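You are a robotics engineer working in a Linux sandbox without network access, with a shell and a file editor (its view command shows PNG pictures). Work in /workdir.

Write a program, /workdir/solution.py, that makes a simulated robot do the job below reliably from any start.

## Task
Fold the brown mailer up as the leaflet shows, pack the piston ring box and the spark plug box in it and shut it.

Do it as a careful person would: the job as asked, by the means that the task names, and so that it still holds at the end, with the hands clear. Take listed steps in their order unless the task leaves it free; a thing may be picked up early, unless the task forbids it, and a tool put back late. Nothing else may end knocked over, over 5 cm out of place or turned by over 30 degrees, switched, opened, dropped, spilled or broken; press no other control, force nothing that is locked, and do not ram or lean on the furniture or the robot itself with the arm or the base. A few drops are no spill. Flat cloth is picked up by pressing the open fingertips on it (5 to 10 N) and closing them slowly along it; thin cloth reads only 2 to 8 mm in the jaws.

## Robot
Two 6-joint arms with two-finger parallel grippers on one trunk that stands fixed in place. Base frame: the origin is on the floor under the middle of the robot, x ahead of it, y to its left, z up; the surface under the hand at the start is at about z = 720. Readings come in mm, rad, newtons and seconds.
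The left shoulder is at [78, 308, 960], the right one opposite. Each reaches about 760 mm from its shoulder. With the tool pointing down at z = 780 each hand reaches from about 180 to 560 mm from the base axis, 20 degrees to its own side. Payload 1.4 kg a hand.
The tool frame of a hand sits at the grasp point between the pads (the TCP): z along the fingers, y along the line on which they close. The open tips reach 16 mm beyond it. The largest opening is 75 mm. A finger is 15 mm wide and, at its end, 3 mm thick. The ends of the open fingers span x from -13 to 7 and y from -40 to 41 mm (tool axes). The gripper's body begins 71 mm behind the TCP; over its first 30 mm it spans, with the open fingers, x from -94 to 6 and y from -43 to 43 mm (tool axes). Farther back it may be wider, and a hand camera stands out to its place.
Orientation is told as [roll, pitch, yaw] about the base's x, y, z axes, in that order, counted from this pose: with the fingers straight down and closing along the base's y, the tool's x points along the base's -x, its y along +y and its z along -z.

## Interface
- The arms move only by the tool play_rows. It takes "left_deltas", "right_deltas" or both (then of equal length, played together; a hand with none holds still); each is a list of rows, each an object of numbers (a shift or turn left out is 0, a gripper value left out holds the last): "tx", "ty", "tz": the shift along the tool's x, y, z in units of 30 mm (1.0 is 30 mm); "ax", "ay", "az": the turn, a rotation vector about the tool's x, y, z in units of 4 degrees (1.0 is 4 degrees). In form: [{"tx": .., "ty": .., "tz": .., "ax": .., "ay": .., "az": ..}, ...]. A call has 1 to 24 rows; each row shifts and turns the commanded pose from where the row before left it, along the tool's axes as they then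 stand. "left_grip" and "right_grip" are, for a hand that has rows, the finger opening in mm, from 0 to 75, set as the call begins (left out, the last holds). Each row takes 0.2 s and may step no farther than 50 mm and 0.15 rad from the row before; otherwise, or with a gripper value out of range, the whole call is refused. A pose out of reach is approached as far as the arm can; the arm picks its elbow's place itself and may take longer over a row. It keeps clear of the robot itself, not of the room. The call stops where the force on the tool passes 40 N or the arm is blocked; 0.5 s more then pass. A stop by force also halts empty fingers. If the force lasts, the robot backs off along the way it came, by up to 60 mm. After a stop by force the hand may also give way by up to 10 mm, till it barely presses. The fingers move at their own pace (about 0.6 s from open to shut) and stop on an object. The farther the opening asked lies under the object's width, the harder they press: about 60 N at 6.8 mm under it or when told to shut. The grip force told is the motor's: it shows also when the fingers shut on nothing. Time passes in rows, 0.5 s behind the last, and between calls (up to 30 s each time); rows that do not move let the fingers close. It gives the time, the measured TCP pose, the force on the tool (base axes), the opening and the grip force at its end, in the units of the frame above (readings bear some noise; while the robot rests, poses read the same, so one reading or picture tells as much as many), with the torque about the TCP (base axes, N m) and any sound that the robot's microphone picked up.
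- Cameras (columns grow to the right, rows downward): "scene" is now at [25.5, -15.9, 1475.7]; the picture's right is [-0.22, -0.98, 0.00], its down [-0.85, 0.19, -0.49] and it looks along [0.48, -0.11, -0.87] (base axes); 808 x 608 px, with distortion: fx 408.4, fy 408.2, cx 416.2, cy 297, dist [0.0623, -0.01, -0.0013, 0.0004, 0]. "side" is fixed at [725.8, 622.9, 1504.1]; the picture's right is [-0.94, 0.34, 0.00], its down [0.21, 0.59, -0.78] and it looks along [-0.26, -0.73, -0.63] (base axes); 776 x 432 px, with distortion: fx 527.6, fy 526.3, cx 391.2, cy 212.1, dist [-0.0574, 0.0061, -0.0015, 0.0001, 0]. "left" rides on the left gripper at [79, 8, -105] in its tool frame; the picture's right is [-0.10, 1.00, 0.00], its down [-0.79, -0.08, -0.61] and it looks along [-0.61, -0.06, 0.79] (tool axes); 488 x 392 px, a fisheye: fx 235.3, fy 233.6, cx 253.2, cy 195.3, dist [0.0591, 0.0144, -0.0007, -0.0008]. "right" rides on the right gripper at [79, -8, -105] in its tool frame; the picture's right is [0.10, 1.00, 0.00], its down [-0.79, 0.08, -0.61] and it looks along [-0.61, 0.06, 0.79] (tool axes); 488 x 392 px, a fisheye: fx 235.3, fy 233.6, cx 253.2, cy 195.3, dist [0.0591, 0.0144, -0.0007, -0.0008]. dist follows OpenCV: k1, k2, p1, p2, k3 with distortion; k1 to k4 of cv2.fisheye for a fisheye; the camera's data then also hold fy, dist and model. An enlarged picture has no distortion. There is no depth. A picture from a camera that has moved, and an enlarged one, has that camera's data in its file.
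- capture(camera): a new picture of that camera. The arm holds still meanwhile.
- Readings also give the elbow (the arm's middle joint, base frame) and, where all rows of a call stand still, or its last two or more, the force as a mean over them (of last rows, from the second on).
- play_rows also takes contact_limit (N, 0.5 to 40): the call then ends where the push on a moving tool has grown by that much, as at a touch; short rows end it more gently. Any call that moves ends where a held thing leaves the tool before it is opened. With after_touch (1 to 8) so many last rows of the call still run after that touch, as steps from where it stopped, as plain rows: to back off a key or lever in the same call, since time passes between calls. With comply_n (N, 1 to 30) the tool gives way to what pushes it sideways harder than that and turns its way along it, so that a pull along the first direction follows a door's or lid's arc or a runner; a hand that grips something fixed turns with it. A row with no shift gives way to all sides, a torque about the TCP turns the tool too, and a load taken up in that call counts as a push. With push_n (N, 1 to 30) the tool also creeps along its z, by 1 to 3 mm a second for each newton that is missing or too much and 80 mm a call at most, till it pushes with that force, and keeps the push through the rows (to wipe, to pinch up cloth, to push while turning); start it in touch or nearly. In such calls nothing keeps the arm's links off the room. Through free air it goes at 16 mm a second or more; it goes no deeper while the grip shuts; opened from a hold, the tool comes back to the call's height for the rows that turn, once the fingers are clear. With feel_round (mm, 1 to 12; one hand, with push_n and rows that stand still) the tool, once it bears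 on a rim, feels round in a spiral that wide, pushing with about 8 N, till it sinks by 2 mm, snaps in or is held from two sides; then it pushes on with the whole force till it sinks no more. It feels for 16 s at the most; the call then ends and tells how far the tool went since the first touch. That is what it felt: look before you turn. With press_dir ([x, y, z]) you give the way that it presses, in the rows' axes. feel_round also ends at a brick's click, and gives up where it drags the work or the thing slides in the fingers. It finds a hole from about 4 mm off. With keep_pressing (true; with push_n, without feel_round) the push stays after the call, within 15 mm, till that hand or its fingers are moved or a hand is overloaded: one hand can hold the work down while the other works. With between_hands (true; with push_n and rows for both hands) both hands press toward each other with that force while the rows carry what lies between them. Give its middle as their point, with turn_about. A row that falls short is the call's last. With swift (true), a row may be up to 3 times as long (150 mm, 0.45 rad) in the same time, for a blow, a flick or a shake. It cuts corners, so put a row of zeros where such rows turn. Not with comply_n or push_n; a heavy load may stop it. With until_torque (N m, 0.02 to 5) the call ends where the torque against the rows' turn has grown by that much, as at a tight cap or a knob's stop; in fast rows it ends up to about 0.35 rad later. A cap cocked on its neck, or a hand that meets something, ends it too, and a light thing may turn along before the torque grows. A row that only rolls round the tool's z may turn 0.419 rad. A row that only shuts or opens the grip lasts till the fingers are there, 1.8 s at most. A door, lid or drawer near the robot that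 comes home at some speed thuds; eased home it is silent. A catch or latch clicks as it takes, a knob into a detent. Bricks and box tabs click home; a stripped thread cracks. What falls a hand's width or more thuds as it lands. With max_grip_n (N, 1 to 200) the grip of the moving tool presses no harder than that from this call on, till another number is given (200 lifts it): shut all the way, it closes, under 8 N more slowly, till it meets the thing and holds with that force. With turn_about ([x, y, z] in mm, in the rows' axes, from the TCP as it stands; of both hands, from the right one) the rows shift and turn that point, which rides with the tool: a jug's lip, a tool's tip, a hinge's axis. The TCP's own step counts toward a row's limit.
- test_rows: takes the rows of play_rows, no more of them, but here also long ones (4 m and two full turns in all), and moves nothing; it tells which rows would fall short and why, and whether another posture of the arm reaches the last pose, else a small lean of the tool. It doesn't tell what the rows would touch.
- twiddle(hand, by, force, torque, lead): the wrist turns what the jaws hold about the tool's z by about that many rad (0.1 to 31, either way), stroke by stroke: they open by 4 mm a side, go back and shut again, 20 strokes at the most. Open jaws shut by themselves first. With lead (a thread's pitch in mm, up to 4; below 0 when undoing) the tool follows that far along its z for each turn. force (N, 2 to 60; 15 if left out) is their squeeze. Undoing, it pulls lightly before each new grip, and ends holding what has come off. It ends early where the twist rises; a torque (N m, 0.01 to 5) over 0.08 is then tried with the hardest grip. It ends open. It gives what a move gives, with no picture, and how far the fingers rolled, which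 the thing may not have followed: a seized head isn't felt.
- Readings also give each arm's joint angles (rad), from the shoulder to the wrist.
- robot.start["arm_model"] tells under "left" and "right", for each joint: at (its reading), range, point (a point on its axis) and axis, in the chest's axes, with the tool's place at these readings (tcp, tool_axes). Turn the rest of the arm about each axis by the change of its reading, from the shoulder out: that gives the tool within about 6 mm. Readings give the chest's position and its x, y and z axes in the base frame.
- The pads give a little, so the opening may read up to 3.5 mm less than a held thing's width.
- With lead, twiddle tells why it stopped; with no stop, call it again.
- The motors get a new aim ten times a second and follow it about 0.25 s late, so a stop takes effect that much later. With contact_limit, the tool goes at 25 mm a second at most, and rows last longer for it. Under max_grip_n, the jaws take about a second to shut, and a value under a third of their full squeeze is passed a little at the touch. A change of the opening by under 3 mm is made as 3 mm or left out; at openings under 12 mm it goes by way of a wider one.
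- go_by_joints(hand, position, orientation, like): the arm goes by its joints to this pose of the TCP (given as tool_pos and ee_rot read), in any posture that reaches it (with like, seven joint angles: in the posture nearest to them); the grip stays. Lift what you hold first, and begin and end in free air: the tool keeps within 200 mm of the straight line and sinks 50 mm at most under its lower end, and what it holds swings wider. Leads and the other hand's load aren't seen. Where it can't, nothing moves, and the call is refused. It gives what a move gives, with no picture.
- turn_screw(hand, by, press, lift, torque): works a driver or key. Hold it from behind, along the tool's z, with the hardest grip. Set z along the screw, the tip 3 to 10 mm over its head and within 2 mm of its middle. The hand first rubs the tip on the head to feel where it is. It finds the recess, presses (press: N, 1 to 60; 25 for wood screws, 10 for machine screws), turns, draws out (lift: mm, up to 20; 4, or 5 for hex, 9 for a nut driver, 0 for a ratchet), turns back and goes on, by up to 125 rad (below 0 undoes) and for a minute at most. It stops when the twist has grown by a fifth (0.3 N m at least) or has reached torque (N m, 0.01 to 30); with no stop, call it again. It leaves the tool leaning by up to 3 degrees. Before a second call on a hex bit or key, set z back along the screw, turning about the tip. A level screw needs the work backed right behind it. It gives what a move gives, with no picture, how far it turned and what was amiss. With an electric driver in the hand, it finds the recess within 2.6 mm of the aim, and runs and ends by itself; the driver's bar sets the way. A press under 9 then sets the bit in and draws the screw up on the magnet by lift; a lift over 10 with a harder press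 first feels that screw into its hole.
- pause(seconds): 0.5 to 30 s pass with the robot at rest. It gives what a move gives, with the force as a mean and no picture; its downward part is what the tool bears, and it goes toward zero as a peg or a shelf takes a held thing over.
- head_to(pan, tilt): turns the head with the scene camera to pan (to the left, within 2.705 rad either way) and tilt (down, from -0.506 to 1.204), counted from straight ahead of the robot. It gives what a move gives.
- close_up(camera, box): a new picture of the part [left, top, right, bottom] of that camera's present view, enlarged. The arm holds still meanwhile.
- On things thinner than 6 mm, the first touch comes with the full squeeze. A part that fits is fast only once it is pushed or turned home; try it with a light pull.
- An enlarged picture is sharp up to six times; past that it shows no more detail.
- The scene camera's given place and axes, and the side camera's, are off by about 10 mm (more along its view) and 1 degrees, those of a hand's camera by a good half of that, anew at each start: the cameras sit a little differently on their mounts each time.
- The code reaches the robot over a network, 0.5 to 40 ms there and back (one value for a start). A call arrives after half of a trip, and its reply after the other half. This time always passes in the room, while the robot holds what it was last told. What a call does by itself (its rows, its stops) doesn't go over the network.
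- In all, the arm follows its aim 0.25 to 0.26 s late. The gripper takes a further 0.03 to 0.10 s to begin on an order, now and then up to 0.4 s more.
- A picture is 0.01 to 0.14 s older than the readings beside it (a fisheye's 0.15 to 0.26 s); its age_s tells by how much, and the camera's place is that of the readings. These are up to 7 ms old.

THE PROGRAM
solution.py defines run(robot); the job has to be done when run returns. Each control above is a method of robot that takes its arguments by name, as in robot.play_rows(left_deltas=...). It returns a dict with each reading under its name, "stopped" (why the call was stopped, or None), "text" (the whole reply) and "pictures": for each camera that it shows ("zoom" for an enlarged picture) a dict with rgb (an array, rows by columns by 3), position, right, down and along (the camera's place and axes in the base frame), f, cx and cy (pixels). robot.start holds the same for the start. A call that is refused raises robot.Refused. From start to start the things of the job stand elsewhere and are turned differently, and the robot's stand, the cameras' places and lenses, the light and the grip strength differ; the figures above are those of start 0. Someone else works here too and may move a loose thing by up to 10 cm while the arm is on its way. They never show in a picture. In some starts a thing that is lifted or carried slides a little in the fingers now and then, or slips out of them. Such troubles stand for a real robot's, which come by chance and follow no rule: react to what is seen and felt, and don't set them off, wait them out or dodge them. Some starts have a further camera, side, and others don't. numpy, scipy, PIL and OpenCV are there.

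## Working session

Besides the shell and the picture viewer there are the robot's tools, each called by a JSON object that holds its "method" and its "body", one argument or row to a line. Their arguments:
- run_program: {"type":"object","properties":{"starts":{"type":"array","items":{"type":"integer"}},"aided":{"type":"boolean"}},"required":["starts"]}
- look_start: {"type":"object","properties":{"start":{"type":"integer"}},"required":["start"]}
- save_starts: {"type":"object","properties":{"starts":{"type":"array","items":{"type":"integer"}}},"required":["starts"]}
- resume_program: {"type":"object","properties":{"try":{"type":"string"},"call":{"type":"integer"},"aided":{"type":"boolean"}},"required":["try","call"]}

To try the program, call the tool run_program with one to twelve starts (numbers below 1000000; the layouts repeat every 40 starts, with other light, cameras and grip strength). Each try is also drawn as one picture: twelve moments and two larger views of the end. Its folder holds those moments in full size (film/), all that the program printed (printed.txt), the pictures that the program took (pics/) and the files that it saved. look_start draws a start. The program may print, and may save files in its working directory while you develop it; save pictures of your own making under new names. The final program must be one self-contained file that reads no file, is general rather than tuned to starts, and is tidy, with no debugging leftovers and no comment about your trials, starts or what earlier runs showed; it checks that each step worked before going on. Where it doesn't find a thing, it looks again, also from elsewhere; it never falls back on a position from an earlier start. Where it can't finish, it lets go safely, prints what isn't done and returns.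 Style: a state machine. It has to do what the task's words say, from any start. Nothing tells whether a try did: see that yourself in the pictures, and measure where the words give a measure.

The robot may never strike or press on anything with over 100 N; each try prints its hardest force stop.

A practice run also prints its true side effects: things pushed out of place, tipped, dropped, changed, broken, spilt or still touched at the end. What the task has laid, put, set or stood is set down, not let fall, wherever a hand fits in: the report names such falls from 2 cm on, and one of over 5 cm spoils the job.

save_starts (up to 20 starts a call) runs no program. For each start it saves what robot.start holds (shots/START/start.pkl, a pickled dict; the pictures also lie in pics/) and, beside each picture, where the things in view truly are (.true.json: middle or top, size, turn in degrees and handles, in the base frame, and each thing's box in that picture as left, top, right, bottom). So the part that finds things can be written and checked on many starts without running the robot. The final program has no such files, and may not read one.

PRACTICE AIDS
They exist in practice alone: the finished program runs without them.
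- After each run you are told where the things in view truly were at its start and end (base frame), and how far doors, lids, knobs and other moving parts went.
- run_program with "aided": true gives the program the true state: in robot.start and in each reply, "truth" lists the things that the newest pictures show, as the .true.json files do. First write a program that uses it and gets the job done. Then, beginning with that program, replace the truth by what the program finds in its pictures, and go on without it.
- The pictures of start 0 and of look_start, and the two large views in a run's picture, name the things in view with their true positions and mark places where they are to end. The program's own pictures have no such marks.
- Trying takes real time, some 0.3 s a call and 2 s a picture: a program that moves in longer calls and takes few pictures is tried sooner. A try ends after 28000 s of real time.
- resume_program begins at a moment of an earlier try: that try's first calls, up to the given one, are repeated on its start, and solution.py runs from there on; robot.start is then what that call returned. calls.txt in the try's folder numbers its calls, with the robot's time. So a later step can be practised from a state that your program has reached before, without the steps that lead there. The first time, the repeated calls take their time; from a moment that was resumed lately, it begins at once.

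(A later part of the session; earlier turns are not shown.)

```bash
cd /workdir && cat src/p4_motion.py
```

```text
# ------------------------------------------------------------------ moving

BACK_OF_BENCH = (410, 65), (560, 500)      # distance from the front edge and height of the ramp and the leaflet


class Setback(Exception):
    """A step did not go as planned; it can be tried again."""


def rest_spot(name):
    return Spot(vec(290, 420 * SIDES[name], 905), POINTING_DOWN)


def joint_path(corners):
    """Rows of joint angles through the corners, eased at both ends."""
    corners = np.array(corners)
    lengths = abs(np.diff(corners, axis=0) / vec(0.08, 0.08, 0.08, 0.11, 0.11, 0.12)).max(1)
    marks = np.r_[0, np.cumsum(lengths)]
    strides = np.r_[0.5, np.ones(max(0, int(np.ceil(marks[-1] - 1.6)))), 0.6, 0.35, 0.15]
    stations = np.cumsum(strides) / strides.sum() * marks[-1]
    return list(np.transpose([np.interp(stations, marks, joint) for joint in corners.T]))


class Body:
    """Both arms, moved one at a time and kept clear of each other and of the work."""

    def __init__(self, robot):
        self.robot = robot
        self.arms = {side: Arm(name, robot.start) for side, name in ((LEFT, "left"), (RIGHT, "right"))}
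        self.mailer = None
        self.parcels = []

    def call(self, control, **arguments):
        reply = getattr(self.robot, control)(**arguments)
        if "left_tool_pos" in reply:
            for arm in self.arms.values():
                arm.read(reply)
        return reply

    def other(self, arm):
        return self.arms[RIGHT if arm is self.arms[LEFT] else LEFT]

    def play_together(self, commands, **options):
        rows = {arm.name + "_deltas": arm.rows(poses) for arm, poses in commands.items()}
        length = max(map(len, rows.values()))
        rows = {key: some + [{"tx": 0.0}] * (length - len(some)) for key, some in rows.items()}
        for first in range(0, length, 24):
            reply = self.call("play_rows", **{key: some[first:first + 24] for key, some in rows.items()}, **options)
            options = {}
            if reply["stopped"] or "out of reach" in reply["text"]:
                for arm in commands:
                    arm.start_over()
                raise Setback(reply["stopped"] or "a row fell short")
        return reply

    def play(self, arm, commands, grip=None, squeeze=200):
        options = {} if grip is None else {arm.name + "_grip": float(grip), "max_grip_n": float(squeeze)}
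        return self.play_together({arm: commands}, **options)

    def move(self, arm, spots, pace=12, **options):
        return self.play(arm, arm.follow(spots, pace), **options)

    def work(self, arm, spots, pace=12, **options):
        """Moves through spots that are given in the mailer's frame."""
        return self.move(arm, [self.mailer.placed(spot) for spot in spots], pace, **options)

    def set_grip(self, arm, opening, squeeze=200):
        return self.play(arm, [arm.sent] * (6 if squeeze < 200 else 2), grip=opening, squeeze=squeeze)

    def touch_down(self, arm, spot, force):
        """Sets the fingertips gently on a spot (base frame) and presses down."""
        self.move(arm, [spot.shifted(7 * Z)])
        self.settle(arm, 2.5)
        self.play(arm, arm.follow([replace(spot, force=-3 * Z)], 2.5) + arm.follow([replace(spot, force=-force * Z)], 12))

    def settle(self, arm, within=1.2):
        for _ in range(3):
            if np.linalg.norm(arm.miss()) < within:
                break
            self.play(arm, arm.nudge())

    def go_by_joints(self, arm, spot):
        """The one move to an absolute pose; after it the commanded pose is known."""
        (tcp, axes), = arm.follow([spot], np.inf)[-1:]
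        turned = Rotation.from_matrix(axes @ POINTING_DOWN).as_euler("xyz")
        self.call("go_by_joints", hand=arm.name, position=tcp.tolist(), orientation=turned.tolist(),
                  like=np.insert(arm.wanted, 2, 0).tolist())
        arm.sent = tcp, axes

    def gap_to_back(self, balls):
        """How far the balls are from what stands along the back of the bench."""
        normal, offset = self.edge
        depth, height = balls[:, :3] @ normal - offset, balls[:, 2] - BENCH
        return min((np.hypot(np.maximum(back - depth, 0), np.maximum(height - top, 0)) - balls[:, 3]).min()
                   for back, top in BACK_OF_BENCH)

    def clearance(self, arm, q, gap):
        balls, other = arm_balls(arm.name, q, gap), self.other(arm)
        gaps = [(balls[:, 2] - balls[:, 3]).min() - BENCH, self.gap_to_back(balls), gap_to_trunk(balls) - 5,
                gap_between(balls, arm_balls(other.name, other.wanted, other.gap)) - 10]
        gaps += [parcel.gap_to(balls) for parcel in self.parcels if not parcel.held]
        if self.mailer:
            gaps += self.mailer.gaps_to(balls).values()
        return min(gaps)

    def route(self, arm, end, gap):
        """The first of a few ways through the air that keeps clear of everything, else the clearest."""
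        def raised(q, by):
            tcp, axes = links(arm.name, q)[:2]
            higher, margin = solve(arm.name, tcp + by * Z, axes)
            return higher if margin > 0.05 or by == 0 else None

        start = arm.wanted
        rest = arm.joints_for(rest_spot(arm.name))
        heights = sorted(product((0, 40, 90, 150), repeat=2), key=sum)
        ways = [[start, raised(start, up), *by, raised(end, down), end] for by in ([], [rest]) for up, down in heights]
        ends = [(links(arm.name, q)[0], self.clearance(arm, q, gap)) for q in (start, end)]
        best, best_slack = None, -np.inf
        for corners in ways:
            if any(corner is None for corner in corners):
                continue
            path, slack = joint_path(corners), np.inf
            for q in path[:-1]:
                tcp = links(arm.name, q)[0]
                needed = min(22, *(room + 0.1 * np.linalg.norm(tcp - place) - 3 for place, room in ends))
                slack = min(slack, self.clearance(arm, q, gap) - needed)
                if slack < min(best_slack, 0):
                    break
            if slack > best_slack:
                best, best_slack = path, slack
            if slack >= 0:
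                break
        return best

    def travel(self, arm, spot, grip=None):
        if arm.margin(spot) < -0.05:
            raise OutOfReach(f"the {arm.name} hand cannot reach {spot.point.round()}")
        path = self.route(arm, arm.joints_for(spot), max(arm.gap, grip or 0))
        self.play(arm, arm.swing(path[:-1]) + [arm.step_to(spot)], grip=grip)

    def rest(self, arm):
        self.travel(arm, rest_spot(arm.name))



# ------------------------------------------------------------------ looking

HEAD_PAN, HEAD_TILT = -0.05, 1.05
SHOULDER_PLATE = np.array([(105, y, 850, 68) for y in range(-400, 401, 30)], float)
OWN_HAND_BALLS = 31
GOOD_SHARE, GOOD_PARCEL = 0.62, 0.7


class Watcher(Body):
    """The body with its three cameras, and what they tell of the work and of the arms' own errors."""

    def __init__(self, robot):
        super().__init__(robot)
        pictures = robot.start["pictures"]
        self.belief = Belief()
        self.casts = {name: colour_cast(pictures[name]) for name in ("scene", *SIDES)}
        self.mounts = {arm.name: fit_mount(Camera.of(pictures[arm.name]).seen_from(*arm.reading)) for arm in self.arms.values()}
        self.head = None

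    def adopt(self):
        self.mailer = mailer_of(self.belief.state)
        for arm in self.arms.values():
            arm.offset = arm_error(self.belief.state, arm.name)

    def expect(self, angles, spread=12):
        for hinge, angle in angles.items():
            self.belief.expect(hinge_index(hinge), angle, spread)
        self.adopt()

    def hiding(self, looking=None):
        """Balls for what the robot hides from a camera."""
        balls = [] if looking else [SHOULDER_PLATE]
        for arm in self.arms.values():
            filled = arm_balls(arm.name, arm.joints(), arm.gap)
            balls.append(filled[:OWN_HAND_BALLS] + (0, 0, 0, 3) if arm is looking else filled + (0, 0, 0, 8))
        return np.vstack(balls)

    def head_view(self, point, radius):
        """An enlarged picture of what lies within a radius of a point."""
        size = vec(*self.head.picture["rgb"].shape[1::-1])
        half = np.minimum(self.head.picture["f"] * radius / np.linalg.norm(point - self.head.position) * size / size[1], size / 2)
        middle = np.clip(self.head.project(point), half, size - half)
        box = np.r_[middle - half, middle + half].round().astype(int).tolist()
        picture = self.call("close_up", camera="scene", box=box)["pictures"]["zoom"]
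        return View(Camera.of(picture), self.casts["scene"], self.hiding())

    def hand_view(self, arm):
        time.sleep(0.4)
        picture = self.call("capture", camera=arm.name)["pictures"][arm.name]
        if self.mounts[arm.name][1] < 0.7 and arm.gap > 74:
            anew = fit_mount(Camera.of(picture).seen_from(*arm.reading))
            self.mounts[arm.name] = max(self.mounts[arm.name], anew, key=lambda mount: mount[1])
        self.belief.expect(SLACK[arm.name], 0, SLACK_SPREAD)
        self.belief.loosen(ZEROS[arm.name], 0.03)
        return View(replace(self.mounts[arm.name][0], picture=picture), self.casts[arm.name], self.hiding(arm), arm)

    def explain(self, view, needed=GOOD_SHARE):
        state, information, share = self.belief.fit(view)
        if share >= needed:
            self.belief.accept(state, information)
            self.adopt()
        return share >= needed

    def search_mailer(self):
        """Finds the mailer wherever it is on the bench."""
        view = self.head_view(vec(440, -60, BENCH), 420)
        for place in self.belief.search(view):
            self.belief.expect(PLACE, place, (10, 10, 4))
            if self.explain(view, 0.5):
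                return view
        raise Setback("the mailer is not to be seen")

    def look(self):
        """Sees from the head how the mailer lies after it was touched."""
        view = self.head_view(self.mailer.to_base(vec(0, 50, 50)), 205)
        for place, hinges in (((2.5, 2.5, 1.2), 3.2), ((12, 12, 6), 10)):
            self.belief.loosen(PLACE, place)
            self.belief.loosen(HINGES, hinges)
            if self.explain(view):
                return
        self.search_mailer()

    def sight(self, arm):
        """Sees from a hand where its fingers truly are; a mailer that is not where it was is a setback."""
        self.belief.loosen(PLACE, (0.5, 0.5, 0.15))
        self.belief.loosen(HINGES, 0.7)
        view = self.hand_view(arm)
        if not self.explain(view, 0.5):
            before = self.mailer
            self.look()
            if np.linalg.norm(self.mailer.to_base(FLOOR_CORNERS) - before.to_base(FLOOR_CORNERS), axis=1).max() > 10:
                raise Setback("the mailer has moved")
            self.explain(view, 0.35)
        return view

    def look_at_parcel(self, parcel):
        """Finds a box from the head: where it was, else anywhere on the bench; says whether it is there."""
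        for anywhere in (False, True):
            if anywhere:
                view = self.head_view(vec(520, 40, BENCH), 380)
                found, score = search_parcel(view, view.camera(self.belief.state), parcel)
                if score < 0.3:
                    return False
                parcel.centre = found.centre
            if parcel.centre is not None:
                view = self.head_view(parcel.centre, 130)
                found, score = fit_parcel(view, view.camera(self.belief.state), parcel, 24)
                if score > GOOD_PARCEL:
                    parcel.centre, parcel.yaw = found.centre, found.yaw
                    return True
        return False

    def look_at_parcels(self):
        for parcel in self.parcels:
            if not parcel.packed and not self.look_at_parcel(parcel):
                raise Setback(f"the {parcel.name} is not to be seen")

    def survey(self):
        """Takes the hands out of the view, then finds the mailer, the boxes and the bench's edge."""
        for arm in self.arms.values():
            self.go_by_joints(arm, rest_spot(arm.name))
        self.call("head_to", pan=HEAD_PAN, tilt=HEAD_TILT)
        self.head = Camera.of(self.call("capture", camera="scene")["pictures"]["scene"])
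        self.belief.state[PLACE] = 400, -100, -90
        view = self.search_mailer()
        self.look()
        self.look_at_parcels()
        on_bench = np.array([thing.centre for thing in (self.mailer, *self.parcels)])
        self.edge = find_bench_edge(view, view.camera(self.belief.state), on_bench)[1:]

    def calibrate(self, arm):
        """A look at the flat blank from two sides tells the arm's errors."""
        side = SIDES[arm.name]
        x, y, _ = self.mailer.to_base(40 * Y)
        point = vec(np.clip(x, 360, 430), side * np.clip(side * y + 70, -40, 250), BENCH + 110)
        away = bearing(point - arm_base(arm.name))
        for swing, tilt in ((0, 5), (50 * side, 30)):
            self.travel(arm, Spot(point, lean(away - swing, tilt, away + 180 + swing)), grip=75)
            self.sight(arm)
        self.rest(arm)
```

```bash
cd /workdir && cat src/p5_job.py
```

```text
# ------------------------------------------------------------------ the job

WORK_YAW = -90
TO_FRONT, TO_BACK = 270, 90
DRAG_POINTS = [(0, 0), (0, 158), (0, 232)] + [(side * x, y) for side in (LEFT, RIGHT) for x, y in
                                              ((180, 0), (115, 0), (102, -77), (102, 77), (97, 163))]


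SETTING_TIME = 12

# How the left hand leans while it pushes a panel: hinge angle, bearing of the tips, tilt, bearing of the camera.
BACK_WALL_PUSH = (20, 35, 55, 305), (60, 25, 62, 295), (90, 18, 66, 288), (135, 10, 48, 280)
FRONT_WALL_PUSH = (40, 52, 33, 192), (85, 42, 42, 215), (130, 32, 39, 235)
FRONT_EAR_PUSH = (0, 0, 32, 290), (75, 25, 27, 270), (150, 20, 20, 270)
BACK_EAR_PUSH = (0, 22, 50, 255), (75, 38, 42, 280), (150, 82, 35, 260)


def attitude(table, angle, side):
    angles, *columns = np.transpose(table)
    toward, tilt, camera = (np.interp(angle, angles, column) for column in columns)
    return lean(toward, tilt, camera) if side == LEFT else lean(180 - toward, tilt, 180 - camera)


def outward(side):
    """The bearing of one side in the mailer's frame."""
    return 0 if side == RIGHT else 180


def pad(axes, gap, toward):
    """The end of the pad of that finger which lies toward a direction."""
    return TIP + Y * np.sign(axes[:, 1] @ toward) * gap / 2


def between(first, last, share):
    return Mailer(first.centre + (last.centre - first.centre) * share,
                  first.yaw + wrapped(last.yaw - first.yaw) * share)


class Job(Watcher):
    def __init__(self, robot):
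        super().__init__(robot)
        self.parcels = [Parcel("piston ring box", vec(66, 55, 16), True), Parcel("spark plug box", vec(85, 24, 20), False)]
        self.state = "find"
        self.pinning = None

    def run(self):
        setbacks = 0
        while self.state != "done":
            try:
                self.state, setbacks = self.step(), 0
            except Setback as reason:
                setbacks += 1
                print(f"setback at {self.state}: {reason}")
                if setbacks > self.patience:
                    return
                self.recover()

    patience = 3

    def recover(self):
        """Lets go, takes both hands out of the work and looks at everything anew."""
        for arm in sorted(self.arms.values(), key=lambda arm: SIDES[arm.name] == -(self.pinning or 0)):
            arm.start_over()
            if arm.goal.point[2] < BENCH + 140:
                self.set_grip(arm, min(75, arm.gap + 20))
                self.move(arm, [arm.goal.shifted(-40 * arm.goal.axes[:, 2])])
        self.pinning = None
        for parcel in self.parcels:
            parcel.held = False
        for arm in self.arms.values():
            self.rest(arm)
        self.look_at_parcels()

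    def step(self):
        return getattr(self, self.state)()

    # -------------------------------------------------------------- making room

    def find(self):
        self.survey()
        normal, offset = self.edge
        places = [vec(x, y, BENCH) for x in range(400, 470, 5) for y in range(-120, 45, 5)]
        places = [place for place in places if (Mailer(place, WORK_YAW).to_base(FLOOR_CORNERS) @ normal).min() > offset + 12]
        self.target = Mailer(min(places, key=lambda place: np.hypot(2.5 * (place[0] - 400), place[1] - 20)), WORK_YAW)
        for arm in self.arms.values():
            self.calibrate(arm)
        return "park"

    def room_at(self, arm, spot, gap):
        """How comfortable a spot is for an arm: below 0 it is out of reach or too near the trunk."""
        margin = arm.margin(spot)
        if margin < 0.08:
            return margin - 0.08
        balls = arm_balls(arm.name, arm.joints_for(spot), gap)
        return min(margin - 0.08, (gap_to_trunk(balls) - 20) / 100, (self.gap_to_back(balls) - 10) / 100, 0.25)

    def grasp_spot(self, parcel, camera, tilt):
        """The hand across a box, its tips tilted away from the camera's side."""
        point = vec(*parcel.centre[:2], BENCH + 4 + 6 * np.sin(np.radians(tilt))) - heading(camera) * tilt / 6
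        return Spot(point, lean(camera + 180, tilt, camera))

    def grasps(self, parcel, tilts):
        """The ways to take a box, as (arm, camera bearing, tilt), the best first."""
        found = []
        for arm, quarter, tilt in product(self.arms.values(), range(4), tilts):
            if parcel.size[1 - quarter % 2] > 70:
                continue
            spot = self.grasp_spot(parcel, parcel.yaw + 90 * quarter, tilt)
            room = min(self.room_at(arm, where, 75) for where in (spot, spot.shifted(45 * Z)))
            if room > 0:
                found.append((room - abs(tilt - 20) / 200 - quarter % 2 * 0.3, arm, parcel.yaw + 90 * quarter, tilt))
        return [way[1:] for way in sorted(found, key=lambda way: -way[0])]

    def out_of_the_way(self, parcel, centre):
        x, y, _ = self.target.from_base(centre)
        radius = np.linalg.norm(parcel.size[:2]) / 2
        if y < 185 + radius and abs(x) < 310 + radius:
            return False
        ball = vec(*centre[:2], BENCH, radius)[None]
        return all(min(between(self.mailer, self.target, share).gaps_to(ball).values()) > 18
                   for share in np.linspace(0, 1, 5))

    def parking_spot(self, parcel, arm, tilt):
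        """The hand's spot at the nearest free place on the bench that is out of the way."""
        normal, offset = self.edge
        base, others = arm_base(arm.name), [other for other in self.parcels if other is not parcel]
        places = [vec(x, y, BENCH) for x in range(400, 720, 15) for y in range(-150, 420, 15)]
        for centre in sorted(places, key=lambda place: np.linalg.norm(place - arm_base("left"))):
            if not 45 < normal @ centre - offset < 350 or any(
                    np.linalg.norm((centre - other.centre)[:2]) < 105 for other in others):
                continue
            spot = self.grasp_spot(replace(parcel, centre=centre), bearing(base - centre), tilt)
            if self.out_of_the_way(parcel, centre) and self.room_at(arm, spot, 75) > 0:
                return spot
        return None

    def take_parcel(self, parcel, arm, camera, tilt):
        spot = self.grasp_spot(parcel, camera, tilt)
        self.travel(arm, spot.shifted(45 * Z), grip=75)
        view = self.sight(arm)
        found, score = fit_parcel(view, view.camera(self.belief.state), parcel, 16)
        print("parcel from hand", score, found.centre - parcel.centre, found.yaw - parcel.yaw)
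        if score > GOOD_PARCEL:
            camera += wrapped(found.yaw - parcel.yaw, 90)
            parcel.centre, parcel.yaw = found.centre, found.yaw
            spot = self.grasp_spot(parcel, camera, tilt)
        self.move(arm, [spot.shifted(20 * Z)])
        self.settle(arm, 2)
        self.move(arm, [spot])
        self.settle(arm, 2)
        self.set_grip(arm, 0, squeeze=14)
        self.tell(arm, "gripped")
        parcel.held = True

    def park(self):
        for parcel in self.parcels:
            if self.out_of_the_way(parcel, parcel.centre) and self.grasps(parcel, [30]):
                continue
            for arm, camera, tilt in self.grasps(parcel, [10, 20, 30, 40, 48]):
                place = self.parking_spot(parcel, arm, tilt)
                if place is not None:
                    break
            print(parcel.name, arm.name, camera, tilt, place.point)
            self.take_parcel(parcel, arm, camera, tilt)
            self.move(arm, [arm.goal.shifted(32 * Z), place.shifted(32 * Z), place.shifted(5 * Z)], pace=25)
            self.move(arm, [replace(place, force=-2 * Z)], pace=4)
            self.tell(arm, "down")
            self.set_grip(arm, 75)
            parcel.held, parcel.centre = False, vec(*place.tcp[:2], parcel.centre[2])
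            self.move(arm, [place.shifted(45 * Z)])
            self.rest(arm)
            self.look_at_parcel(parcel)
            print(parcel.centre, parcel.yaw)
        return "drag"

    def drag_spots(self, arm, point, swing, poses):
        """One fingertip on a point of the blank, for each of the blank's poses; the hand leans, to be soft."""
        spots = []
        for pose in poses:
            place = pose.to_base(vec(*point, CARD))
            away = bearing(place - arm_base(arm.name))
            spots.append(standing(place, lean(away + swing, 42, away + 180)))
        return spots

    def drag_holds(self, poses):
        """For both arms the spots from which they can slide the blank through the poses."""
        choices = []
        for arm in self.arms.values():
            holds = []
            for point, swing in product(DRAG_POINTS, (-90, -45, 0, 45, 90)):
                spots = self.drag_spots(arm, point, swing, poses)
                holds.append((min(self.room_at(arm, spot, 0) for spot in spots), point, swing, spots))
            holds = sorted(holds, key=lambda hold: -hold[0])[:20]
            choices.append([(*hold[:3], [arm_balls(arm.name, arm.joints_for(spot), 0) for spot in hold[3]]) for hold in holds])

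        def merit(pair):
            left, right = pair
            apart = min(gap_between(*balls) for balls in zip(left[3], right[3]))
            spread = np.linalg.norm(np.subtract(left[1], right[1]))
            return min(left[0], right[0], (apart - 40) / 100, (spread - 150) / 500) + spread / 5000

        return [hold[1:3] for hold in max(product(*choices), key=merit)]

    def slide(self, paths):
        """Both fingertips press on the blank and carry it along their paths."""
        commands = {}
        for arm, spots in paths.items():
            pulls = [unit(new.point - old.point) * min(3.3, 1.1 * row + 1) for row, (old, new) in enumerate(zip(spots, spots[1:]))]
            commands[arm] = [arm.step_to(replace(spot, force=pull - 6 * Z)) for spot, pull in zip(spots, pulls + pulls[-1:])]
        self.play_together(commands)

    def drag(self):
        for _ in range(4):
            way = self.target.centre - self.mailer.centre
            if np.linalg.norm(way) < 15 and abs(wrapped(self.target.yaw - self.mailer.yaw)) < 3:
                break
            poses = [between(self.mailer, self.target, share) for share in np.linspace(0, 1, 21)]
            holds = zip(self.arms.values(), self.drag_holds(poses[::5]))
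            paths = {arm: self.drag_spots(arm, *hold, poses) for arm, hold in holds}
            for arm, spots in paths.items():
                self.travel(arm, spots[0].shifted(45 * Z), grip=0)
                self.sight(arm)
            for arm, spots in paths.items():
                self.touch_down(arm, spots[0], 6)
            self.slide(paths)
            for arm in paths:
                self.tell(arm, "dragged")
            ends = {arm: arm.spot(arm.goal.tip).point * (1, 1, 0) + spots[-1].point * Z for arm, spots in paths.items()}
            self.play_together({arm: arm.follow([replace(arm.goal, point=end + up * Z, force=-down * Z)
                                                 for up, down in ((0, 4), (8, 0), (40, 0))], 15) for arm, end in ends.items()})
            for arm in paths:
                self.rest(arm)
            self.search_mailer()
            self.look()
        return "back_wall"

    # -------------------------------------------------------------- strokes

    def pin(self, side, spot, gap, force=16):
        """Holds the mailer down with one hand."""
        arm = self.arms[side]
        self.unpin()
        self.make_way(self.other(arm))
        self.travel(arm, self.mailer.placed(spot.shifted(-25 * spot.axes[:, 2])), grip=gap)
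        self.sight(arm)
        self.touch_down(arm, self.mailer.placed(spot), force)
        self.tell(arm, "pin")
        self.pinning = side

    def make_way(self, arm):
        side = SIDES[arm.name]
        self.travel(arm, self.mailer.placed(Spot(vec(-side * 215, -20, 150), lean(0, 0, 270 - side * 20))))

    def unpin(self):
        if self.pinning:
            arm, self.pinning = self.arms[self.pinning], None
            self.move(arm, [arm.goal.shifted(0 * Z), arm.goal.shifted(15 * Z)])

    def lift_edge(self, arm, name, point, out, angle, push):
        """Lifts a flat panel by its edge: a pad presses on the edge and carries it up by friction."""
        gap, lift, axes = 40, 0.8, lean(bearing(-out), 10, TO_FRONT)
        tip = pad(axes, gap, out)
        edge = vec(*point, 0)
        landing = Spot(edge + 4.5 * out, axes, tip=tip)
        self.travel(arm, self.mailer.placed(landing.shifted(30 * Z)), grip=gap)
        self.sight(arm)
        self.work(arm, [landing.shifted(7 * Z)])
        self.settle(arm)
        self.work(arm, [replace(landing, force=-4 * Z)], pace=2.5)
        self.work(arm, [Spot(edge, axes, -down * Z - push * out, tip) for down in (4, 3, 2, 1)], pace=2)
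        path = []
        for share in steps(0, angle, 6):
            place, panel = on_panel(name, {**self.mailer.angles, name: share}, *point)
            path.append(Spot(place - Z, axes, panel @ (lift * min(1, share / 15) * Z - push * out), tip))
        self.work(arm, path, pace=5)
        self.work(arm, [path[-1].shifted(0 * Z), path[-1].shifted(18 * out)])
        self.expect({name: 0.4 * angle})
        self.look()

    def crease(self, side, hinge, panel, point, attitudes, aim, goal, force):
        """Pushes a panel on to `aim` and holds it there a while, so that its hinge springs back to about `goal`."""
        def spot(angle, force=0.0, off=0.0):
            return against(panel, {**self.mailer.angles, hinge: angle}, point(angle), attitude(attitudes, angle, side), force, off)

        arm = self.arms[side]
        for _ in range(2):
            now = self.mailer.angles[hinge]
            if now > goal - 8:
                return
            first = spot(now, off=10)
            self.travel(arm, self.mailer.placed(first.shifted(-35 * first.axes[:, 2])), grip=0)
            self.sight(arm)
            self.work(arm, [first])
            self.settle(arm, 2.5)
            self.work(arm, [spot(angle, force * min(1, (angle - now) / 30)) for angle in steps(now, aim, 7)], pace=14)
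            self.tell(arm, "pushed")
            self.peek("pushed")
            self.call("pause", seconds=SETTING_TIME)
            last = spot(goal, off=10)
            self.work(arm, [spot(angle) for angle in steps(aim, goal, 12)] + [last, last.shifted(-35 * last.axes[:, 2])], pace=16)
            self.expect({hinge: (2 * goal + now) / 3}, 8 + (goal - now) / 4)
            self.look()

    # -------------------------------------------------------------- folding

    def ear_hold(self, wall, side, wall_angle, ear_angle, swivel, depth=26.0):
        """The hand astride an ear, its fingers turned by `swivel` toward the wall's foot."""
        end = 1 if wall == "back wall" else -1
        ear = sided(side, wall.replace("wall", "ear"))
        place, axes = on_panel(ear, {wall: wall_angle, ear: ear_angle}, side * (EAR_HINGE + depth), end * 79)
        swivelled = axes @ about(Z, end * side * swivel)
        return Spot(place, np.c_[-swivelled[:, 1], side * swivelled[:, 2], -side * swivelled[:, 0]])

    def raise_wall(self, wall):
        """The left ear, lifted a little, is the handle by which a flat wall is bent up."""
        def hold(angle, depth=26.0):
            return self.ear_hold(wall, LEFT, angle, 33, np.interp(angle, [10, 45, 88], [0, 21, 38]), depth)

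        arm, end = self.arms[LEFT], 1 if wall == "back wall" else -1
        ear = sided(LEFT, wall.replace("wall", "ear"))
        self.pin(RIGHT, standing(vec(0, 5 * end, CARD), lean(150, 28, 0)), 0, 20)
        if self.mailer.angles[ear] < 10:
            self.lift_edge(arm, ear, (-128.4, end * 75), -X, 42, 3.6)
        gap, axes = 30, self.ear_hold(wall, LEFT, 0, 30, 0).axes
        under = [Spot(vec(x, end * 79, z), axes, tip=pad(axes, gap, -Z)) for x, z in ((-150, 22), (-136, 4.5), (-112, 4.5))]
        self.travel(arm, self.mailer.placed(under[0]), grip=gap)
        self.sight(arm)
        self.work(arm, under[1:2])
        self.settle(arm)
        self.work(arm, under[2:] + [hold(0)], pace=6)
        self.set_grip(arm, 2)
        self.work(arm, [hold(angle) for angle in steps(0, 90, 6)], pace=8)
        self.call("pause", seconds=5)
        self.work(arm, [hold(angle) for angle in steps(90, 46, 8)], pace=8)
        self.set_grip(arm, 20)
        self.work(arm, [hold(46).shifted(-45 * hold(46).axes[:, 2])])
        self.expect({wall: 36, ear: 20})
        self.look()

    def pin_flap(self, side):
        self.pin(side, standing(vec(side * 180, 0, CARD), lean(TO_BACK, 10, TO_FRONT)), 40, 18)

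    def back_wall(self):
        if self.mailer.angles["back wall"] < 30:
            self.raise_wall("back wall")
            return "back_wall"
        self.pin_flap(RIGHT)
        self.crease(LEFT, "back wall", "tuck flap", lambda angle: (-52, 222), BACK_WALL_PUSH, 136, 76, 1.1)
        return "front_wall"

    def front_wall(self):
        if self.mailer.angles["front wall"] < 30:
            self.raise_wall("front wall")
            return "front_wall"
        self.pin(RIGHT, standing(vec(35, 26, CARD), lean(154, 33, 0)), 0, 20)
        self.crease(LEFT, "front wall", "front wall", lambda angle: (-54, -np.interp(angle, [40, 85], [78, 92])), FRONT_WALL_PUSH, 132, 76, 3.0)
        return "left_ears"

    def ears(self, side):
        self.pin_flap(-side)
        for name, y, attitudes in (("front ear", -78, FRONT_EAR_PUSH), ("back ear", 78, BACK_EAR_PUSH)):
            ear = sided(side, name)
            self.crease(side, ear, ear, lambda angle: (side * 118, y), attitudes, 142, 88, 1.0)

    def left_ears(self):
        self.ears(LEFT)
        return "right_ears"

    def right_ears(self):
        self.ears(RIGHT)
        return "done"


def run(robot):
    Job(robot).run()
```

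```bash
cd /workdir && cat dev/wrap.py dev/build.py dev/dry.py dev/addstate.py dev/exp.py dev/see.py dev/opt.py dev/chk.py dev/ld.py
```

```text
import sys,os,pickle,glob,time,types,json
sys.path.insert(0,'/workdir/dev')
import lab as OLD
np.set_printoptions(precision=1,suppress=True,linewidth=200)
LONG={v:k for k,v in OLD.SHORT.items()}
class Tap:
    "counts calls, keeps truth, saves pictures with their context"
    def __init__(s,robot,n=0): s.r=robot; s.start=robot.start; s.n=n; s.fresh={}; s.job=None; s.last=robot.start
    def __getattr__(s,name):
        def f(**kw):
            s.n+=1; r=getattr(s.r,name)(**kw)
            for l in r['text'].split('\n'):
                if any(w in l for w in('sound','heard','out of reach','click','thud')): print(f'   [{s.n}] TEXT',l[:200])
            if r.get('stopped'): print(f'   [{s.n}] STOP',r['stopped'])
            if 'left_tool_pos' in r: s.last=r
            if name=='play_rows' and s.job:
              for a in [a for a in s.job.arms.values() if a.name+'_deltas' in kw]:
                a.read(r); A=s.job.mailer.axes if s.job.mailer else np.eye(3); o=s.job.mailer.centre if s.job.mailer else 0
                with open('log.txt','a') as fh: print(f"[{s.n}] {a.name[0]} n{len(kw[a.name+'_deltas'])} goal",(a.goal.point-o)@A,'ff',a.goal.force@A,'miss',a.miss()@A,'rot',np.degrees(turn_vector(a.goal.axes@a.spot().axes.T))@A,'F',np.array(r[a.name+'_ft_force'])@A,'g',a.gap,'| lead',np.degrees(a.lead),'lack',np.degrees(a.wanted-a.joints()),file=fh)
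            if r.get('pictures') and name in('capture','close_up'):
                s.fresh={t['name']:t for t in r.get('truth',[])}
                for k,c in r['pictures'].items():
                    j=s.job; c=dict(c); c['rgb']=cv2.imencode('.png',c['rgb'])[1]
                    with open('data.pkl','ab') as fh: pickle.dump(dict(n=s.n,name=name,kw=kw,pic=c,truth=s.fresh,state=j.state,job=freeze(j)),fh)
            return r
        return f
class P(pickle.Pickler):
    def persistent_id(s,o):
        if isinstance(o,Tap): return 'tap'
        if isinstance(o,type) and globals().get(o.__name__) is o and o.__module__==Tap.__module__: return 'C'+o.__name__
def freeze(o):
    import io,copyreg
    def enc(x,memo):
        if id(x) in memo: return memo[id(x)]
        if isinstance(x,Tap): return None
        if type(x).__module__==Tap.__module__:
            d=memo[id(x)]={'__class':type(x).__name__}; d.update({k:enc(v,memo) for k,v in vars(x).items()}); return d
        if type(x) is dict: return {k:(np.zeros(v.shape[:2]+(0,),np.uint8) if k=='rgb' else enc(v,memo)) for k,v in x.items()}
        if type(x) in(list,tuple): return type(x)(enc(v,memo) for v in x)
        return x
    return pickle.dumps(enc(o,{}))
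def thaw(b):
    def dec(x,memo):
        if id(x) in memo: return memo[id(x)]
        if type(x) is dict and '__class' in x:
            o=memo[id(x)]=object.__new__(globals()[x['__class']]); o.__dict__.update({k:dec(v,memo) for k,v in x.items() if k!='__class'}); return o
        if type(x) is dict: return {k:dec(v,memo) for k,v in x.items()}
        if type(x) in(list,tuple): return type(x)(dec(v,memo) for v in x)
        return x
    return dec(pickle.loads(b),{})
def angles_text(A): return ' '.join(f"{OLD.SHORT[k]}={v:.0f}" for k,v in A.items() if abs(v)>1.5)
def overlay(view,state,k=1.0):
    im=cv2.resize((255*(view.given.picture['rgb'][...,::-1]/255.)**.7).astype(np.uint8),None,fx=k,fy=k,interpolation=cv2.INTER_CUBIC)
    e=view.edges(state); a=view.agreement(e)
    for u,f,g,dk in zip(e.pixels,e.free,a,e.dark): cv2.circle(im,tuple(((u+.5)*k*8-4).astype(int)),10 if dk else 6,((0,255,0) if f else (255,255,0)) if g>.5 else ((0,0,255) if f else (255,0,255)),-1,cv2.LINE_AA,3)
    return im
def truth_text(s,compare=False):
    T=s.robot.fresh; m=T.get('brown mailer'); A={k:T['brown mailer '+k]['now'] for k in NAMES[1:] if 'brown mailer '+k in T}; B=s.mailer.angles
    t=f"box {m['centre'][0]:.0f},{m['centre'][1]:.0f},{m['centre'][2]-721:.0f} {m['yaw']:.0f} t{m['tilt']} | " if m else ''
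    if not T: return f"est {s.mailer.centre[0]:.0f},{s.mailer.centre[1]:.0f} {s.mailer.yaw:.0f} | "+angles_text(B)
    return t+' '.join(f"{OLD.SHORT[k]}={v:.0f}"+(f"[{B[k]:.0f}]" if compare and abs(B[k]-v)>5 else '') for k,v in A.items() if abs(v)>2.5 or compare and abs(B[k]-v)>5)
def explain(s,view,needed=GOOD_SHARE,orig=Watcher.explain,fit=Belief.fit):
    got=[]; Belief.fit=lambda b,v:got.append(fit(b,v)) or got[0]; a=view.arm
    def tip(st): tcp,ax=links(a.name,view.joints+arm_error(st,a.name))[:2]; return mailer_of(st).from_base(tcp+ax@TIP)
    old=s.belief.state.copy()
    if a: old[SLACK[a.name]]=np.degrees(a.offset)-old[ZEROS[a.name]]
    ok=orig(s,view,needed); Belief.fit=fit; st,_,share=got[0]
    cv2.imwrite(f"v{s.robot.n:03d}_{s.state}_{a.name if a else 'scene'}.jpg",overlay(view,st,1.5 if a else 1))
    if a:
        t=f"[{s.robot.n}] sight {a.name[0]} {share:.2f} corr {tip(st)-tip(old)}"
        if not ok or abs(tip(st)-tip(old)).max()>7: print(t)
        else: print(t,file=open('log.txt','a'))
    else: print(f"[{s.robot.n}] LOOK {share:.2f}",truth_text(s,True) if s.mailer else '')
    return ok
Watcher.explain=explain
def peek(s,tag='',side=False):
    if OPTS['mode']!='aid': return
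    if side and not hasattr(s,'sidecam'): s.sidecam={k:v for k,v in s.call('capture',camera='side')['pictures']['side'].items() if k!='rgb'}
    if side:
        u=OLD.project(s.sidecam,s.mailer.to_base(vec(0,0,50)))[0]; h=60; im=s.call('close_up',camera='side',box=[int(u[0]-h*1.33),int(u[1]-h),int(u[0]+h*1.33),int(u[1]+h)])['pictures']['zoom']['rgb']
    else: im=s.head_view(s.mailer.to_base(vec(0,10,40)),150).given.picture['rgb']
    cv2.imwrite(f"v{s.robot.n:03d}_{tag}_peek.jpg",im[...,::-1]); print(f'[{s.robot.n}] peek {tag}',truth_text(s))
Job.peek=peek
def tell(s,arm,tag=''):
    m=s.mailer; print(f'   [{s.robot.n}] {tag} {arm.name[0]} goal',m.from_base(arm.goal.point),'miss',arm.miss()@m.axes,'F',np.array(s.robot.last[arm.name+'_ft_force'])@m.axes,'gap',arm.gap)
Job.tell=tell
exec(open('/workdir/dev/exp.py').read())
def run(robot):
    if OPTS['src']:
        src=glob.glob(f"/workdir/runs/{OPTS['src']}*")[0]; job=thaw(pickle.load(open(src+'/state.pkl','rb'))[OPTS['call']]); tap=job.robot=Tap(robot,OPTS['call'])
        if OPTS['state']: job.state=OPTS['state']
        if 'target' in OPTS: x,y,a=eval(OPTS['target']); job.target=Mailer(vec(x,y,720),a)
    else:
        tap=Tap(robot); job=Job(tap)
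    tap.job=job; hist={}; step=type(job).step
    def logged(s):
        hist[tap.n]=freeze(s); pickle.dump(hist,open('state.pkl','wb'))
        if s.state==OPTS.get('stop'): print(f'== [{tap.n}] stop before',s.state); raise SystemExit
        s.patience=3 if s.state in('park','drag') else int(OPTS.get('patience',0))
        print(f'== [{tap.n}]',s.state); return step(s)
    type(job).step=logged
    try: job.run()
    except SystemExit: pass
"""build.py [final | aid [TRY CALL [STATE]]] [-s STOPSTATE] : concatenates src into solution.py"""
import sys,glob,json
a=sys.argv[1:]; opts={}
while len(a)>1 and a[-2].startswith('--'): opts[a[-2][2:]]=a[-1]; a=a[:-2]
code=''.join(open(f).read() for f in sorted(glob.glob('/workdir/src/p*.py')))
open('/workdir/dev/sol.py','w').write(code)
if a and a[0]!='final':
    opts.update(mode=a[0],src=a[1] if len(a)>1 else None,call=int(a[2]) if len(a)>2 else None,state=a[3] if len(a)>3 else None)
    code+=f"\nOPTS={opts!r}\n"+open('/workdir/dev/wrap.py').read()
if a: open('/workdir/solution.py','w').write(code)
"""dry.py : runs the resumed dev build against a perfect robot that sees nothing new; prints reach and clearance per call"""
import sys; sys.path.insert(0,'/workdir/dev')
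src=open('/workdir/solution.py').read(); exec(src.replace('def run(','def run_('))
job=thaw(pickle.load(open(glob.glob(f"/workdir/runs/{OPTS['src']}*")[0]+'/state.pkl','rb'))[OPTS['call']])
if OPTS['state']: job.state=OPTS['state']
V='-v' in sys.argv
class Fake:
    n=OPTS['call']; last={h+'_ft_force':[0,0,0] for h in('left','right')}; gaps={a.name:a.gap for a in job.arms.values()}; pose={a.name:a.sent for a in job.arms.values()}
    def reply(s):
        r={'stopped':None,'text':''}
        for a in job.arms.values():
            q=a.wanted-a.bending(a.wanted,a.load); p,R=links(a.name,q)[:2]
            r.update({a.name+'_tool_pos':p,a.name+'_ee_rot':Rotation.from_matrix(R@POINTING_DOWN).as_euler('xyz'),a.name+'_finger_gap':s.gaps[a.name],a.name+'_ft_force':[0,0,0],a.name+'_grip_force':0})
        return r
    def play_rows(s,**kw):
        s.n+=1
        for a in job.arms.values():
            if a.name+'_grip' in kw: s.gaps[a.name]=kw[a.name+'_grip']
            if a.name+'_deltas' not in kw: continue
            p,R=s.pose[a.name]; mg=tr=og=999; o=job.other(a); ob=arm_balls(o.name,solve(o.name,*s.pose[o.name])[0],s.gaps[o.name])
            for d in kw[a.name+'_deltas']:
                g=lambda k:d.get(k,0); p=p+R@vec(g('tx'),g('ty'),g('tz'))*30; R=R@turn(np.radians(vec(g('ax'),g('ay'),g('az'))*4))
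                q,m=solve(a.name,p,R); b=arm_balls(a.name,q,s.gaps[a.name]); mg=min(mg,m); tr=min(tr,gap_to_trunk(b)); og=min(og,gap_between(b,ob))
            s.pose[a.name]=p,R; b=arm_balls(a.name,a.wanted,s.gaps[a.name]); z=(b[18:,2]-b[18:,3]).min()-720
            if V or mg<.1 or tr<10 or og<15 or z<8: print(f"  [{s.n}] {a.name[0]} n{len(kw[a.name+'_deltas'])} reach {mg:.2f} trunk {tr:.0f} other {og:.0f} z {z:.0f}",job.mailer.from_base(a.goal.point))
        return s.reply()
    def __getattr__(s,k): return lambda **kw: s.reply()
job.robot=Fake()
for k in('look','peek','sight','look_at_parcels','look_at_parcel','tell','search_mailer'): setattr(type(job),k,lambda *a,**k:None)
if hasattr(Job,'crease'):
    c0,r0=Job.crease,Job.raise_wall
    def c1(s,side,hinge,panel,point,att,aim,goal,force): c0(s,side,hinge,panel,point,att,aim,goal,force); s.expect({hinge:goal})
    def r1(s,w): r0(s,w); s.expect({w:40})
    Job.crease,Job.raise_wall=c1,r1
    sl=Job.slide
    def s1(s,p): sl(s,p); s.belief.state[PLACE]=*s.target.centre[:2],s.target.yaw; s.adopt()
    Job.slide=s1
t=time.time()
while job.state not in('done',OPTS.get('stop')): print('==',job.state); job.state=job.step()
print('dry ok',job.robot.n-OPTS['call'],'calls',round(time.time()-t,1),'s')
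import sys; sys.path.insert(0,'/workdir/dev')
from ld import *
run,n=sys.argv[1],int(sys.argv[2]); D=rundir(run); H=pickle.load(open(D+'/state.pkl','rb'))
for d in data(run):
    if d['n']==n: H[n]=freeze(d['job']); pickle.dump(H,open(D+'/state.pkl','wb')); print('ok',d['state'])
def exp(self):
    arm,wall,side=self.arms[LEFT],"back wall",LEFT
    self.pinning=RIGHT
    path=[self.ear_hold(wall,side,a,np.interp(a,[50,100],[12,3]),38*min(1,a/85)) for a in steps(100,52,8)]
    self.work(arm,path,pace=8); self.look(tag='back')
    self.set_grip(arm,22); self.work(arm,[self.ear_hold(wall,side,52,14,8,depth=62)]); self.look(tag='free')
    self.pin(RIGHT,Spot(vec(170,0,CARD),lean(180,25,0)),75,20)
    def sp(b,f=1):
        p,E=on_panel(wall,{wall:b},-52,50.5+172,-4)
        tilt=np.interp(b,[20,90,170],[55,68,25]); to=np.interp(b,[20,60,170],[35,25,0]); p[2]=max(p[2],6)
        return Spot(p,lean(to,tilt,np.interp(b,[120,170],[to+270,230])),f*E[:,2])
    self.mailer.angles[wall]=51; b0=41
    self.travel(arm,self.mailer.placed(sp(b0,0).shifted(vec(-45,0,15))),grip=0); self.sight(arm)
    self.work(arm,[sp(b0,0)]); self.look(tag='entered'); b=b0
    for top in (90,105,120,135,155,180):
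        self.work(arm,[sp(a) for a in steps(b,top,5)],pace=14); b=top; self.look(tag=f'at{top}'); self.tell(arm)
    self.peek()
    self.work(arm,[sp(a,0) for a in steps(180,70,8)],pace=20); self.look(tag='rest'); self.peek()
    return 'done'
Job.exp=exp
import sys,glob,os; sys.path.insert(0,'/workdir/dev')
from mont import *
run=sorted(glob.glob('/workdir/runs/*'))[-1] if sys.argv[1]=='last' else glob.glob(f'/workdir/runs/{sys.argv[1]}*')[0]
pat=sys.argv[2] if len(sys.argv)>2 else ''
F=[f for f in sorted(glob.glob(run+'/v*.jpg')) if any(p in os.path.basename(f) for p in pat.split(','))]
if len(sys.argv)>4: F=eval('F['+sys.argv[4]+']')
cols=int(sys.argv[3]) if len(sys.argv)>3 else 3
imgs=[cv2.imread(f) for f in F]
imgs=[cv2.resize(i,(640,int(640*i.shape[0]/i.shape[1])),interpolation=cv2.INTER_AREA) for i in imgs]
imgs=[(255*(i/255.)**0.7).astype(np.uint8) for i in imgs]
M=montage(imgs,cols,1,[os.path.basename(f)[1:-4] for f in F])
k=min(1,1600/M.shape[1],1300/M.shape[0])
cv2.imwrite('/workdir/view/a.png',cv2.resize(M,None,fx=k,fy=k,interpolation=cv2.INTER_AREA)); print(run,len(F))
from chk import *
EDGES=[170,320,130,200]
def backgap(b,e):
    d=(b[:,0]-b[:,1]-e)/2**.5; h=b[:,2]-720
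    return min((np.hypot(np.maximum(k-d,0),np.maximum(h-t,0))-b[:,3]).min() for k,t in BACK_OF_BENCH)
TIPS=[0,1,2,3,9,10,11,12]
def score(items,poses=(0,1,2,3),detail=False):
    "items: (angles, [(side,spot,gap,touch-names)...]); gives weighted least clearance"
    T=[]
    for k,(A,hands) in enumerate(items):
        for i in poses:
            B=[balls_in(s,sp,g,POSES[i]) for s,sp,g,_ in hands]
            for (s,sp,g,touch),(b,c,mg,j) in zip(hands,B):
                w=f'#{k} {"L" if s<0 else "R"} p{i}'
                T+=[(mg*120,f'{w} reach{j} {mg:.2f}'),(gap_to_trunk(c),w+' trunk'),(1.5*backgap(b,EDGES[i]),w+' back')]
                if i==poses[0]:
                    T.append((2.5*((b[18:,2]-b[18:,3]).min()-720-3),w+' bench'))
                    M=replace(POSES[i],angles=A); g1=M.gaps_to(b); g2=M.gaps_to(np.delete(b,TIPS,0)); fr=panel_frames(A)
                    for n in g1:
                        if n in touch:
                            if touch[n]: T.append((3*(g2[n]+touch[n]),f'{w} {OLD.SHORT.get(n,n)}* {g2[n]:.0f}'))
                        elif fr[n][0][2,2]<.99: T.append((3*g1[n],f'{w} {OLD.SHORT[n]} {g1[n]:.0f}'))
            if len(B)==2: T.append((min(gap_between(B[0][0],B[1][0]),gap_between(B[0][1],B[1][1])),f'#{k} p{i} arms'))
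    if detail:
        seen={}
        for v,t in sorted(T):
            key=tuple(t.split()[1::2]) if 'arms' not in t else 'arms'
            seen.setdefault(key,f'{v:.0f}:{t}')
        return list(seen.values())[:6]
    v=np.array([t[0] for t in T]); v=np.minimum(v,45); return v.min()-3*np.log(np.exp(-(v-v.min())/3).sum())/2
def search(f,x0,step,lo=None,hi=None,n=250,poses=(0,1,2,3),pull=0.):
    rng=np.random.default_rng(1); x=x0=vec(*x0); step=vec(*step)
    g=lambda x:score(f(x),poses)-pull*abs((x-x0)/np.maximum(step,1e-6)).sum()
    best=g(x)
    for i in range(n):
        y=x+rng.normal(size=len(x))*step*rng.choice([.3,1,2])*(rng.random(len(x))<.5)
        if lo is not None: y=np.clip(y,lo,hi)
        r=g(y)
        if r>best: x,best=y,r
    print(x.round().astype(int).tolist(),score(f(x.round()),poses,True)); return x
def att(keys,x,a,side=LEFT):
    t,k,c=[np.interp(a,keys,x[i::3][:len(keys)]) for i in range(3)]
    return lean(t,k,c) if side==LEFT else lean(180-t,k,180-c)
def pinspot(x,force=16): return replace(standing(vec(x[0],x[1],CARD),lean(*x[2:5])),force=-force*Z)
from ld import *
POSES=[Mailer(vec(385,29,720),-110),Mailer(vec(388,-60,720),-110),Mailer(vec(400,0,720),-90),Mailer(vec(450,0,720),-90),Mailer(vec(400,-50,720),-125)]
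def ang(**k): return {**dict.fromkeys(NAMES[1:],0.),**{LONG[a]:v for a,v in k.items()}}
POSES=[Mailer(vec(400,20,720),-90),Mailer(vec(400,-80,720),-90),Mailer(vec(400,45,720),-90),Mailer(vec(440,0,720),-90)]
def balls_in(side,spot,gap,m):
    "true and commanded balls, margin"
    name='left' if side<0 else 'right'; s=m.placed(spot); q,mg=solve(name,s.tcp,s.axes); P,A=links(name,q)[2:]
    load=np.cross(A,(s.point-P)/1000)@s.force; qc=q+load*(FLEX+1/GAINS); mg=min(mg,(qc-LOW).min(),(HIGH-qc).min())
    lim=np.r_[qc-LOW,HIGH-qc]; return arm_balls(name,q,gap),arm_balls(name,qc,gap),mg,(lim.argmin()%6+1 if lim.min()<=mg+1e-9 else 'r')
def chk(tag,side,spot,gap,angles=None,other=None,poses=None):
    out=[]; poses=poses or POSES
    for m in poses:
        b,c,mg,j=balls_in(side,spot,gap,m); t=f"{mg:5.2f}({j}) t{gap_to_trunk(c):4.0f}"
        if other: ob,oc,*_=balls_in(-side,*other,m); t+=f" o{gap_between(b,ob):4.0f}{gap_between(c,oc):4.0f}"
        out.append(t)
    m=replace(poses[0],angles=angles or ang()); b=balls_in(side,spot,gap,m)[0]
    g=m.gaps_to(np.delete(b,[0,9],0)); near=' '.join(f"{OLD.SHORT.get(k,k)}:{v:.0f}" for k,v in sorted(g.items(),key=lambda kv:kv[1])[:3])
    print(f"{tag:14s}",' | '.join(out),'||',near,'z',f"{(b[18:,2]-b[18:,3]).min()-720:.0f}")
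def best_pin(side,work,states,gap=75,xs=range(-60,61,15),ys=range(-30,31,15),bonus=lambda x,y:0,top=4,tilts=(20,35,48),cap=30,cams=range(150,391,15)):
    WB=[[np.vstack(x) for x in zip(*[balls_in(-side,s,g,m)[:2] for s,g in work])] for m in POSES]; res=[]
    for cam,tilt,d in product(cams,tilts,(0,-45,45,-90,90)):
        if d and gap>10: continue
        ax=lean(cam+180+d,tilt,cam)
        for x,y in product(xs,ys):
            sp=Spot(vec(x,y,3),ax,-20*Z)
            b=balls_in(side,sp,gap,POSES[0])[0]; pg=min([99]+[v for a in states for k,v in replace(POSES[0],angles=a).gaps_to(b).items() if panel_frames(a)[k][0][2,2]<.99])
            if pg<3: continue
            og=99; mg=9
            for m,w in zip(POSES,WB):
                b,c,g,_=balls_in(side,sp,gap,m); og=min(og,gap_between(b,w[0]),gap_between(c,w[1]),gap_to_trunk(c)); mg=min(mg,g)
            res.append((min(pg*2.5,og,mg*100,cap)+bonus(x,y)-tilt/100,(x,y),'cam',cam,'tilt',tilt,'d',d,'panel',round(pg),'arm',round(og),'reach',round(mg,2)))
    for r in sorted(res,reverse=True)[:top]: print('   ',round(r[0],1),*r[1:])
def part(i): return 'tip' if i<18 and i%9<4 else 'fing' if i<18 else 'body' if i<27 else 'motor' if i<31 else 'stalk' if i<35 else 'cam' if i==35 else ('j5','j5','wrist','knuckle')[i-36] if i<40 else 'fore'
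def why(tag,side,spot,gap,work,angles,m=None):
    m=m or POSES[0]; b,c,mg,j=balls_in(side,spot,gap,m); out=[]
    for s,g in work:
        for mine,o,t in zip((b,c),balls_in(-side,s,g,m),'tc'):
            G=np.linalg.norm(mine[:,None,:3]-o[None,:,:3],axis=2)-mine[:,None,3]-o[None,:,3]; i,k=np.unravel_index(G.argmin(),G.shape); out.append((round(G.min()),t,part(i),part(k),len(out)//2))
    M=replace(m,angles=angles); P=sorted((round(v),OLD.SHORT[k],part(i)) for i in range(len(b)) for k,v in M.gaps_to(b[i:i+1]).items() if panel_frames(angles)[k][0][2,2]<.99)
    print(tag,f'{mg:.2f}',min(out),P[:3],'z',round((b[18:,2]-b[18:,3]).min()-720))
def search_pin(side,work,states,gap,x0,lo,hi,bonus=lambda x:0,force=16,n=500):
    WB=[[np.vstack(x) for x in zip(*[balls_in(-side,s,g,m)[:2] for s,g in work])] for m in POSES]; rng=np.random.default_rng(0)
    up=[[k for k,f in panel_frames(a).items() if f[0][2,2]<.99] for a in states]
    def f(x):
        sp=Spot(vec(x[0],x[1],3),lean(x[2],x[3],x[4]),-force*Z); b=balls_in(side,sp,gap,POSES[0])[0]; pg=99; og=99; mg=9
        for a,u in zip(states,up):
            g=replace(POSES[0],angles=a).gaps_to(b); pg=min([pg]+[g[k]+5*(k in('lid','tuck flap') or 'wing' in k) for k in u])
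        for m,w in zip(POSES,WB):
            b,c,g,_=balls_in(side,sp,gap,m); og=min(og,gap_between(b,w[0]),gap_between(c,w[1]),gap_to_trunk(c)); mg=min(mg,g)
        return min(pg*3,og,mg*100,40)+bonus(x),round(pg),round(og),round(mg,2)
    x=vec(*x0); best=f(x)
    for i in range(n):
        y=np.clip(x+rng.normal(size=5)*[6,4,15,5,15]*rng.choice([.3,1,2]),lo,hi); r=f(y)
        if r[0]>best[0]: x,best=y,r
    print('  x,y,toward,tilt,cam',x.round(),best)
import sys,glob; sys.path.insert(0,'/workdir/dev')
OPTS={}
exec(''.join(open(f).read() for f in sorted(glob.glob('/workdir/src/p*.py')))); exec(open('/workdir/dev/wrap.py').read().replace('def run(','def run_('))
def rundir(r): return sorted(glob.glob('/workdir/runs/*'))[-1] if r=='last' else glob.glob(f'/workdir/runs/{r}*')[0]
def data(r):
    with open(rundir(r)+'/data.pkl','rb') as f:
        while True:
            try: d=pickle.load(f)
            except EOFError: return
            d['pic']['rgb']=cv2.imdecode(d['pic']['rgb'],1); d['job']=thaw(d['job']); yield d
```

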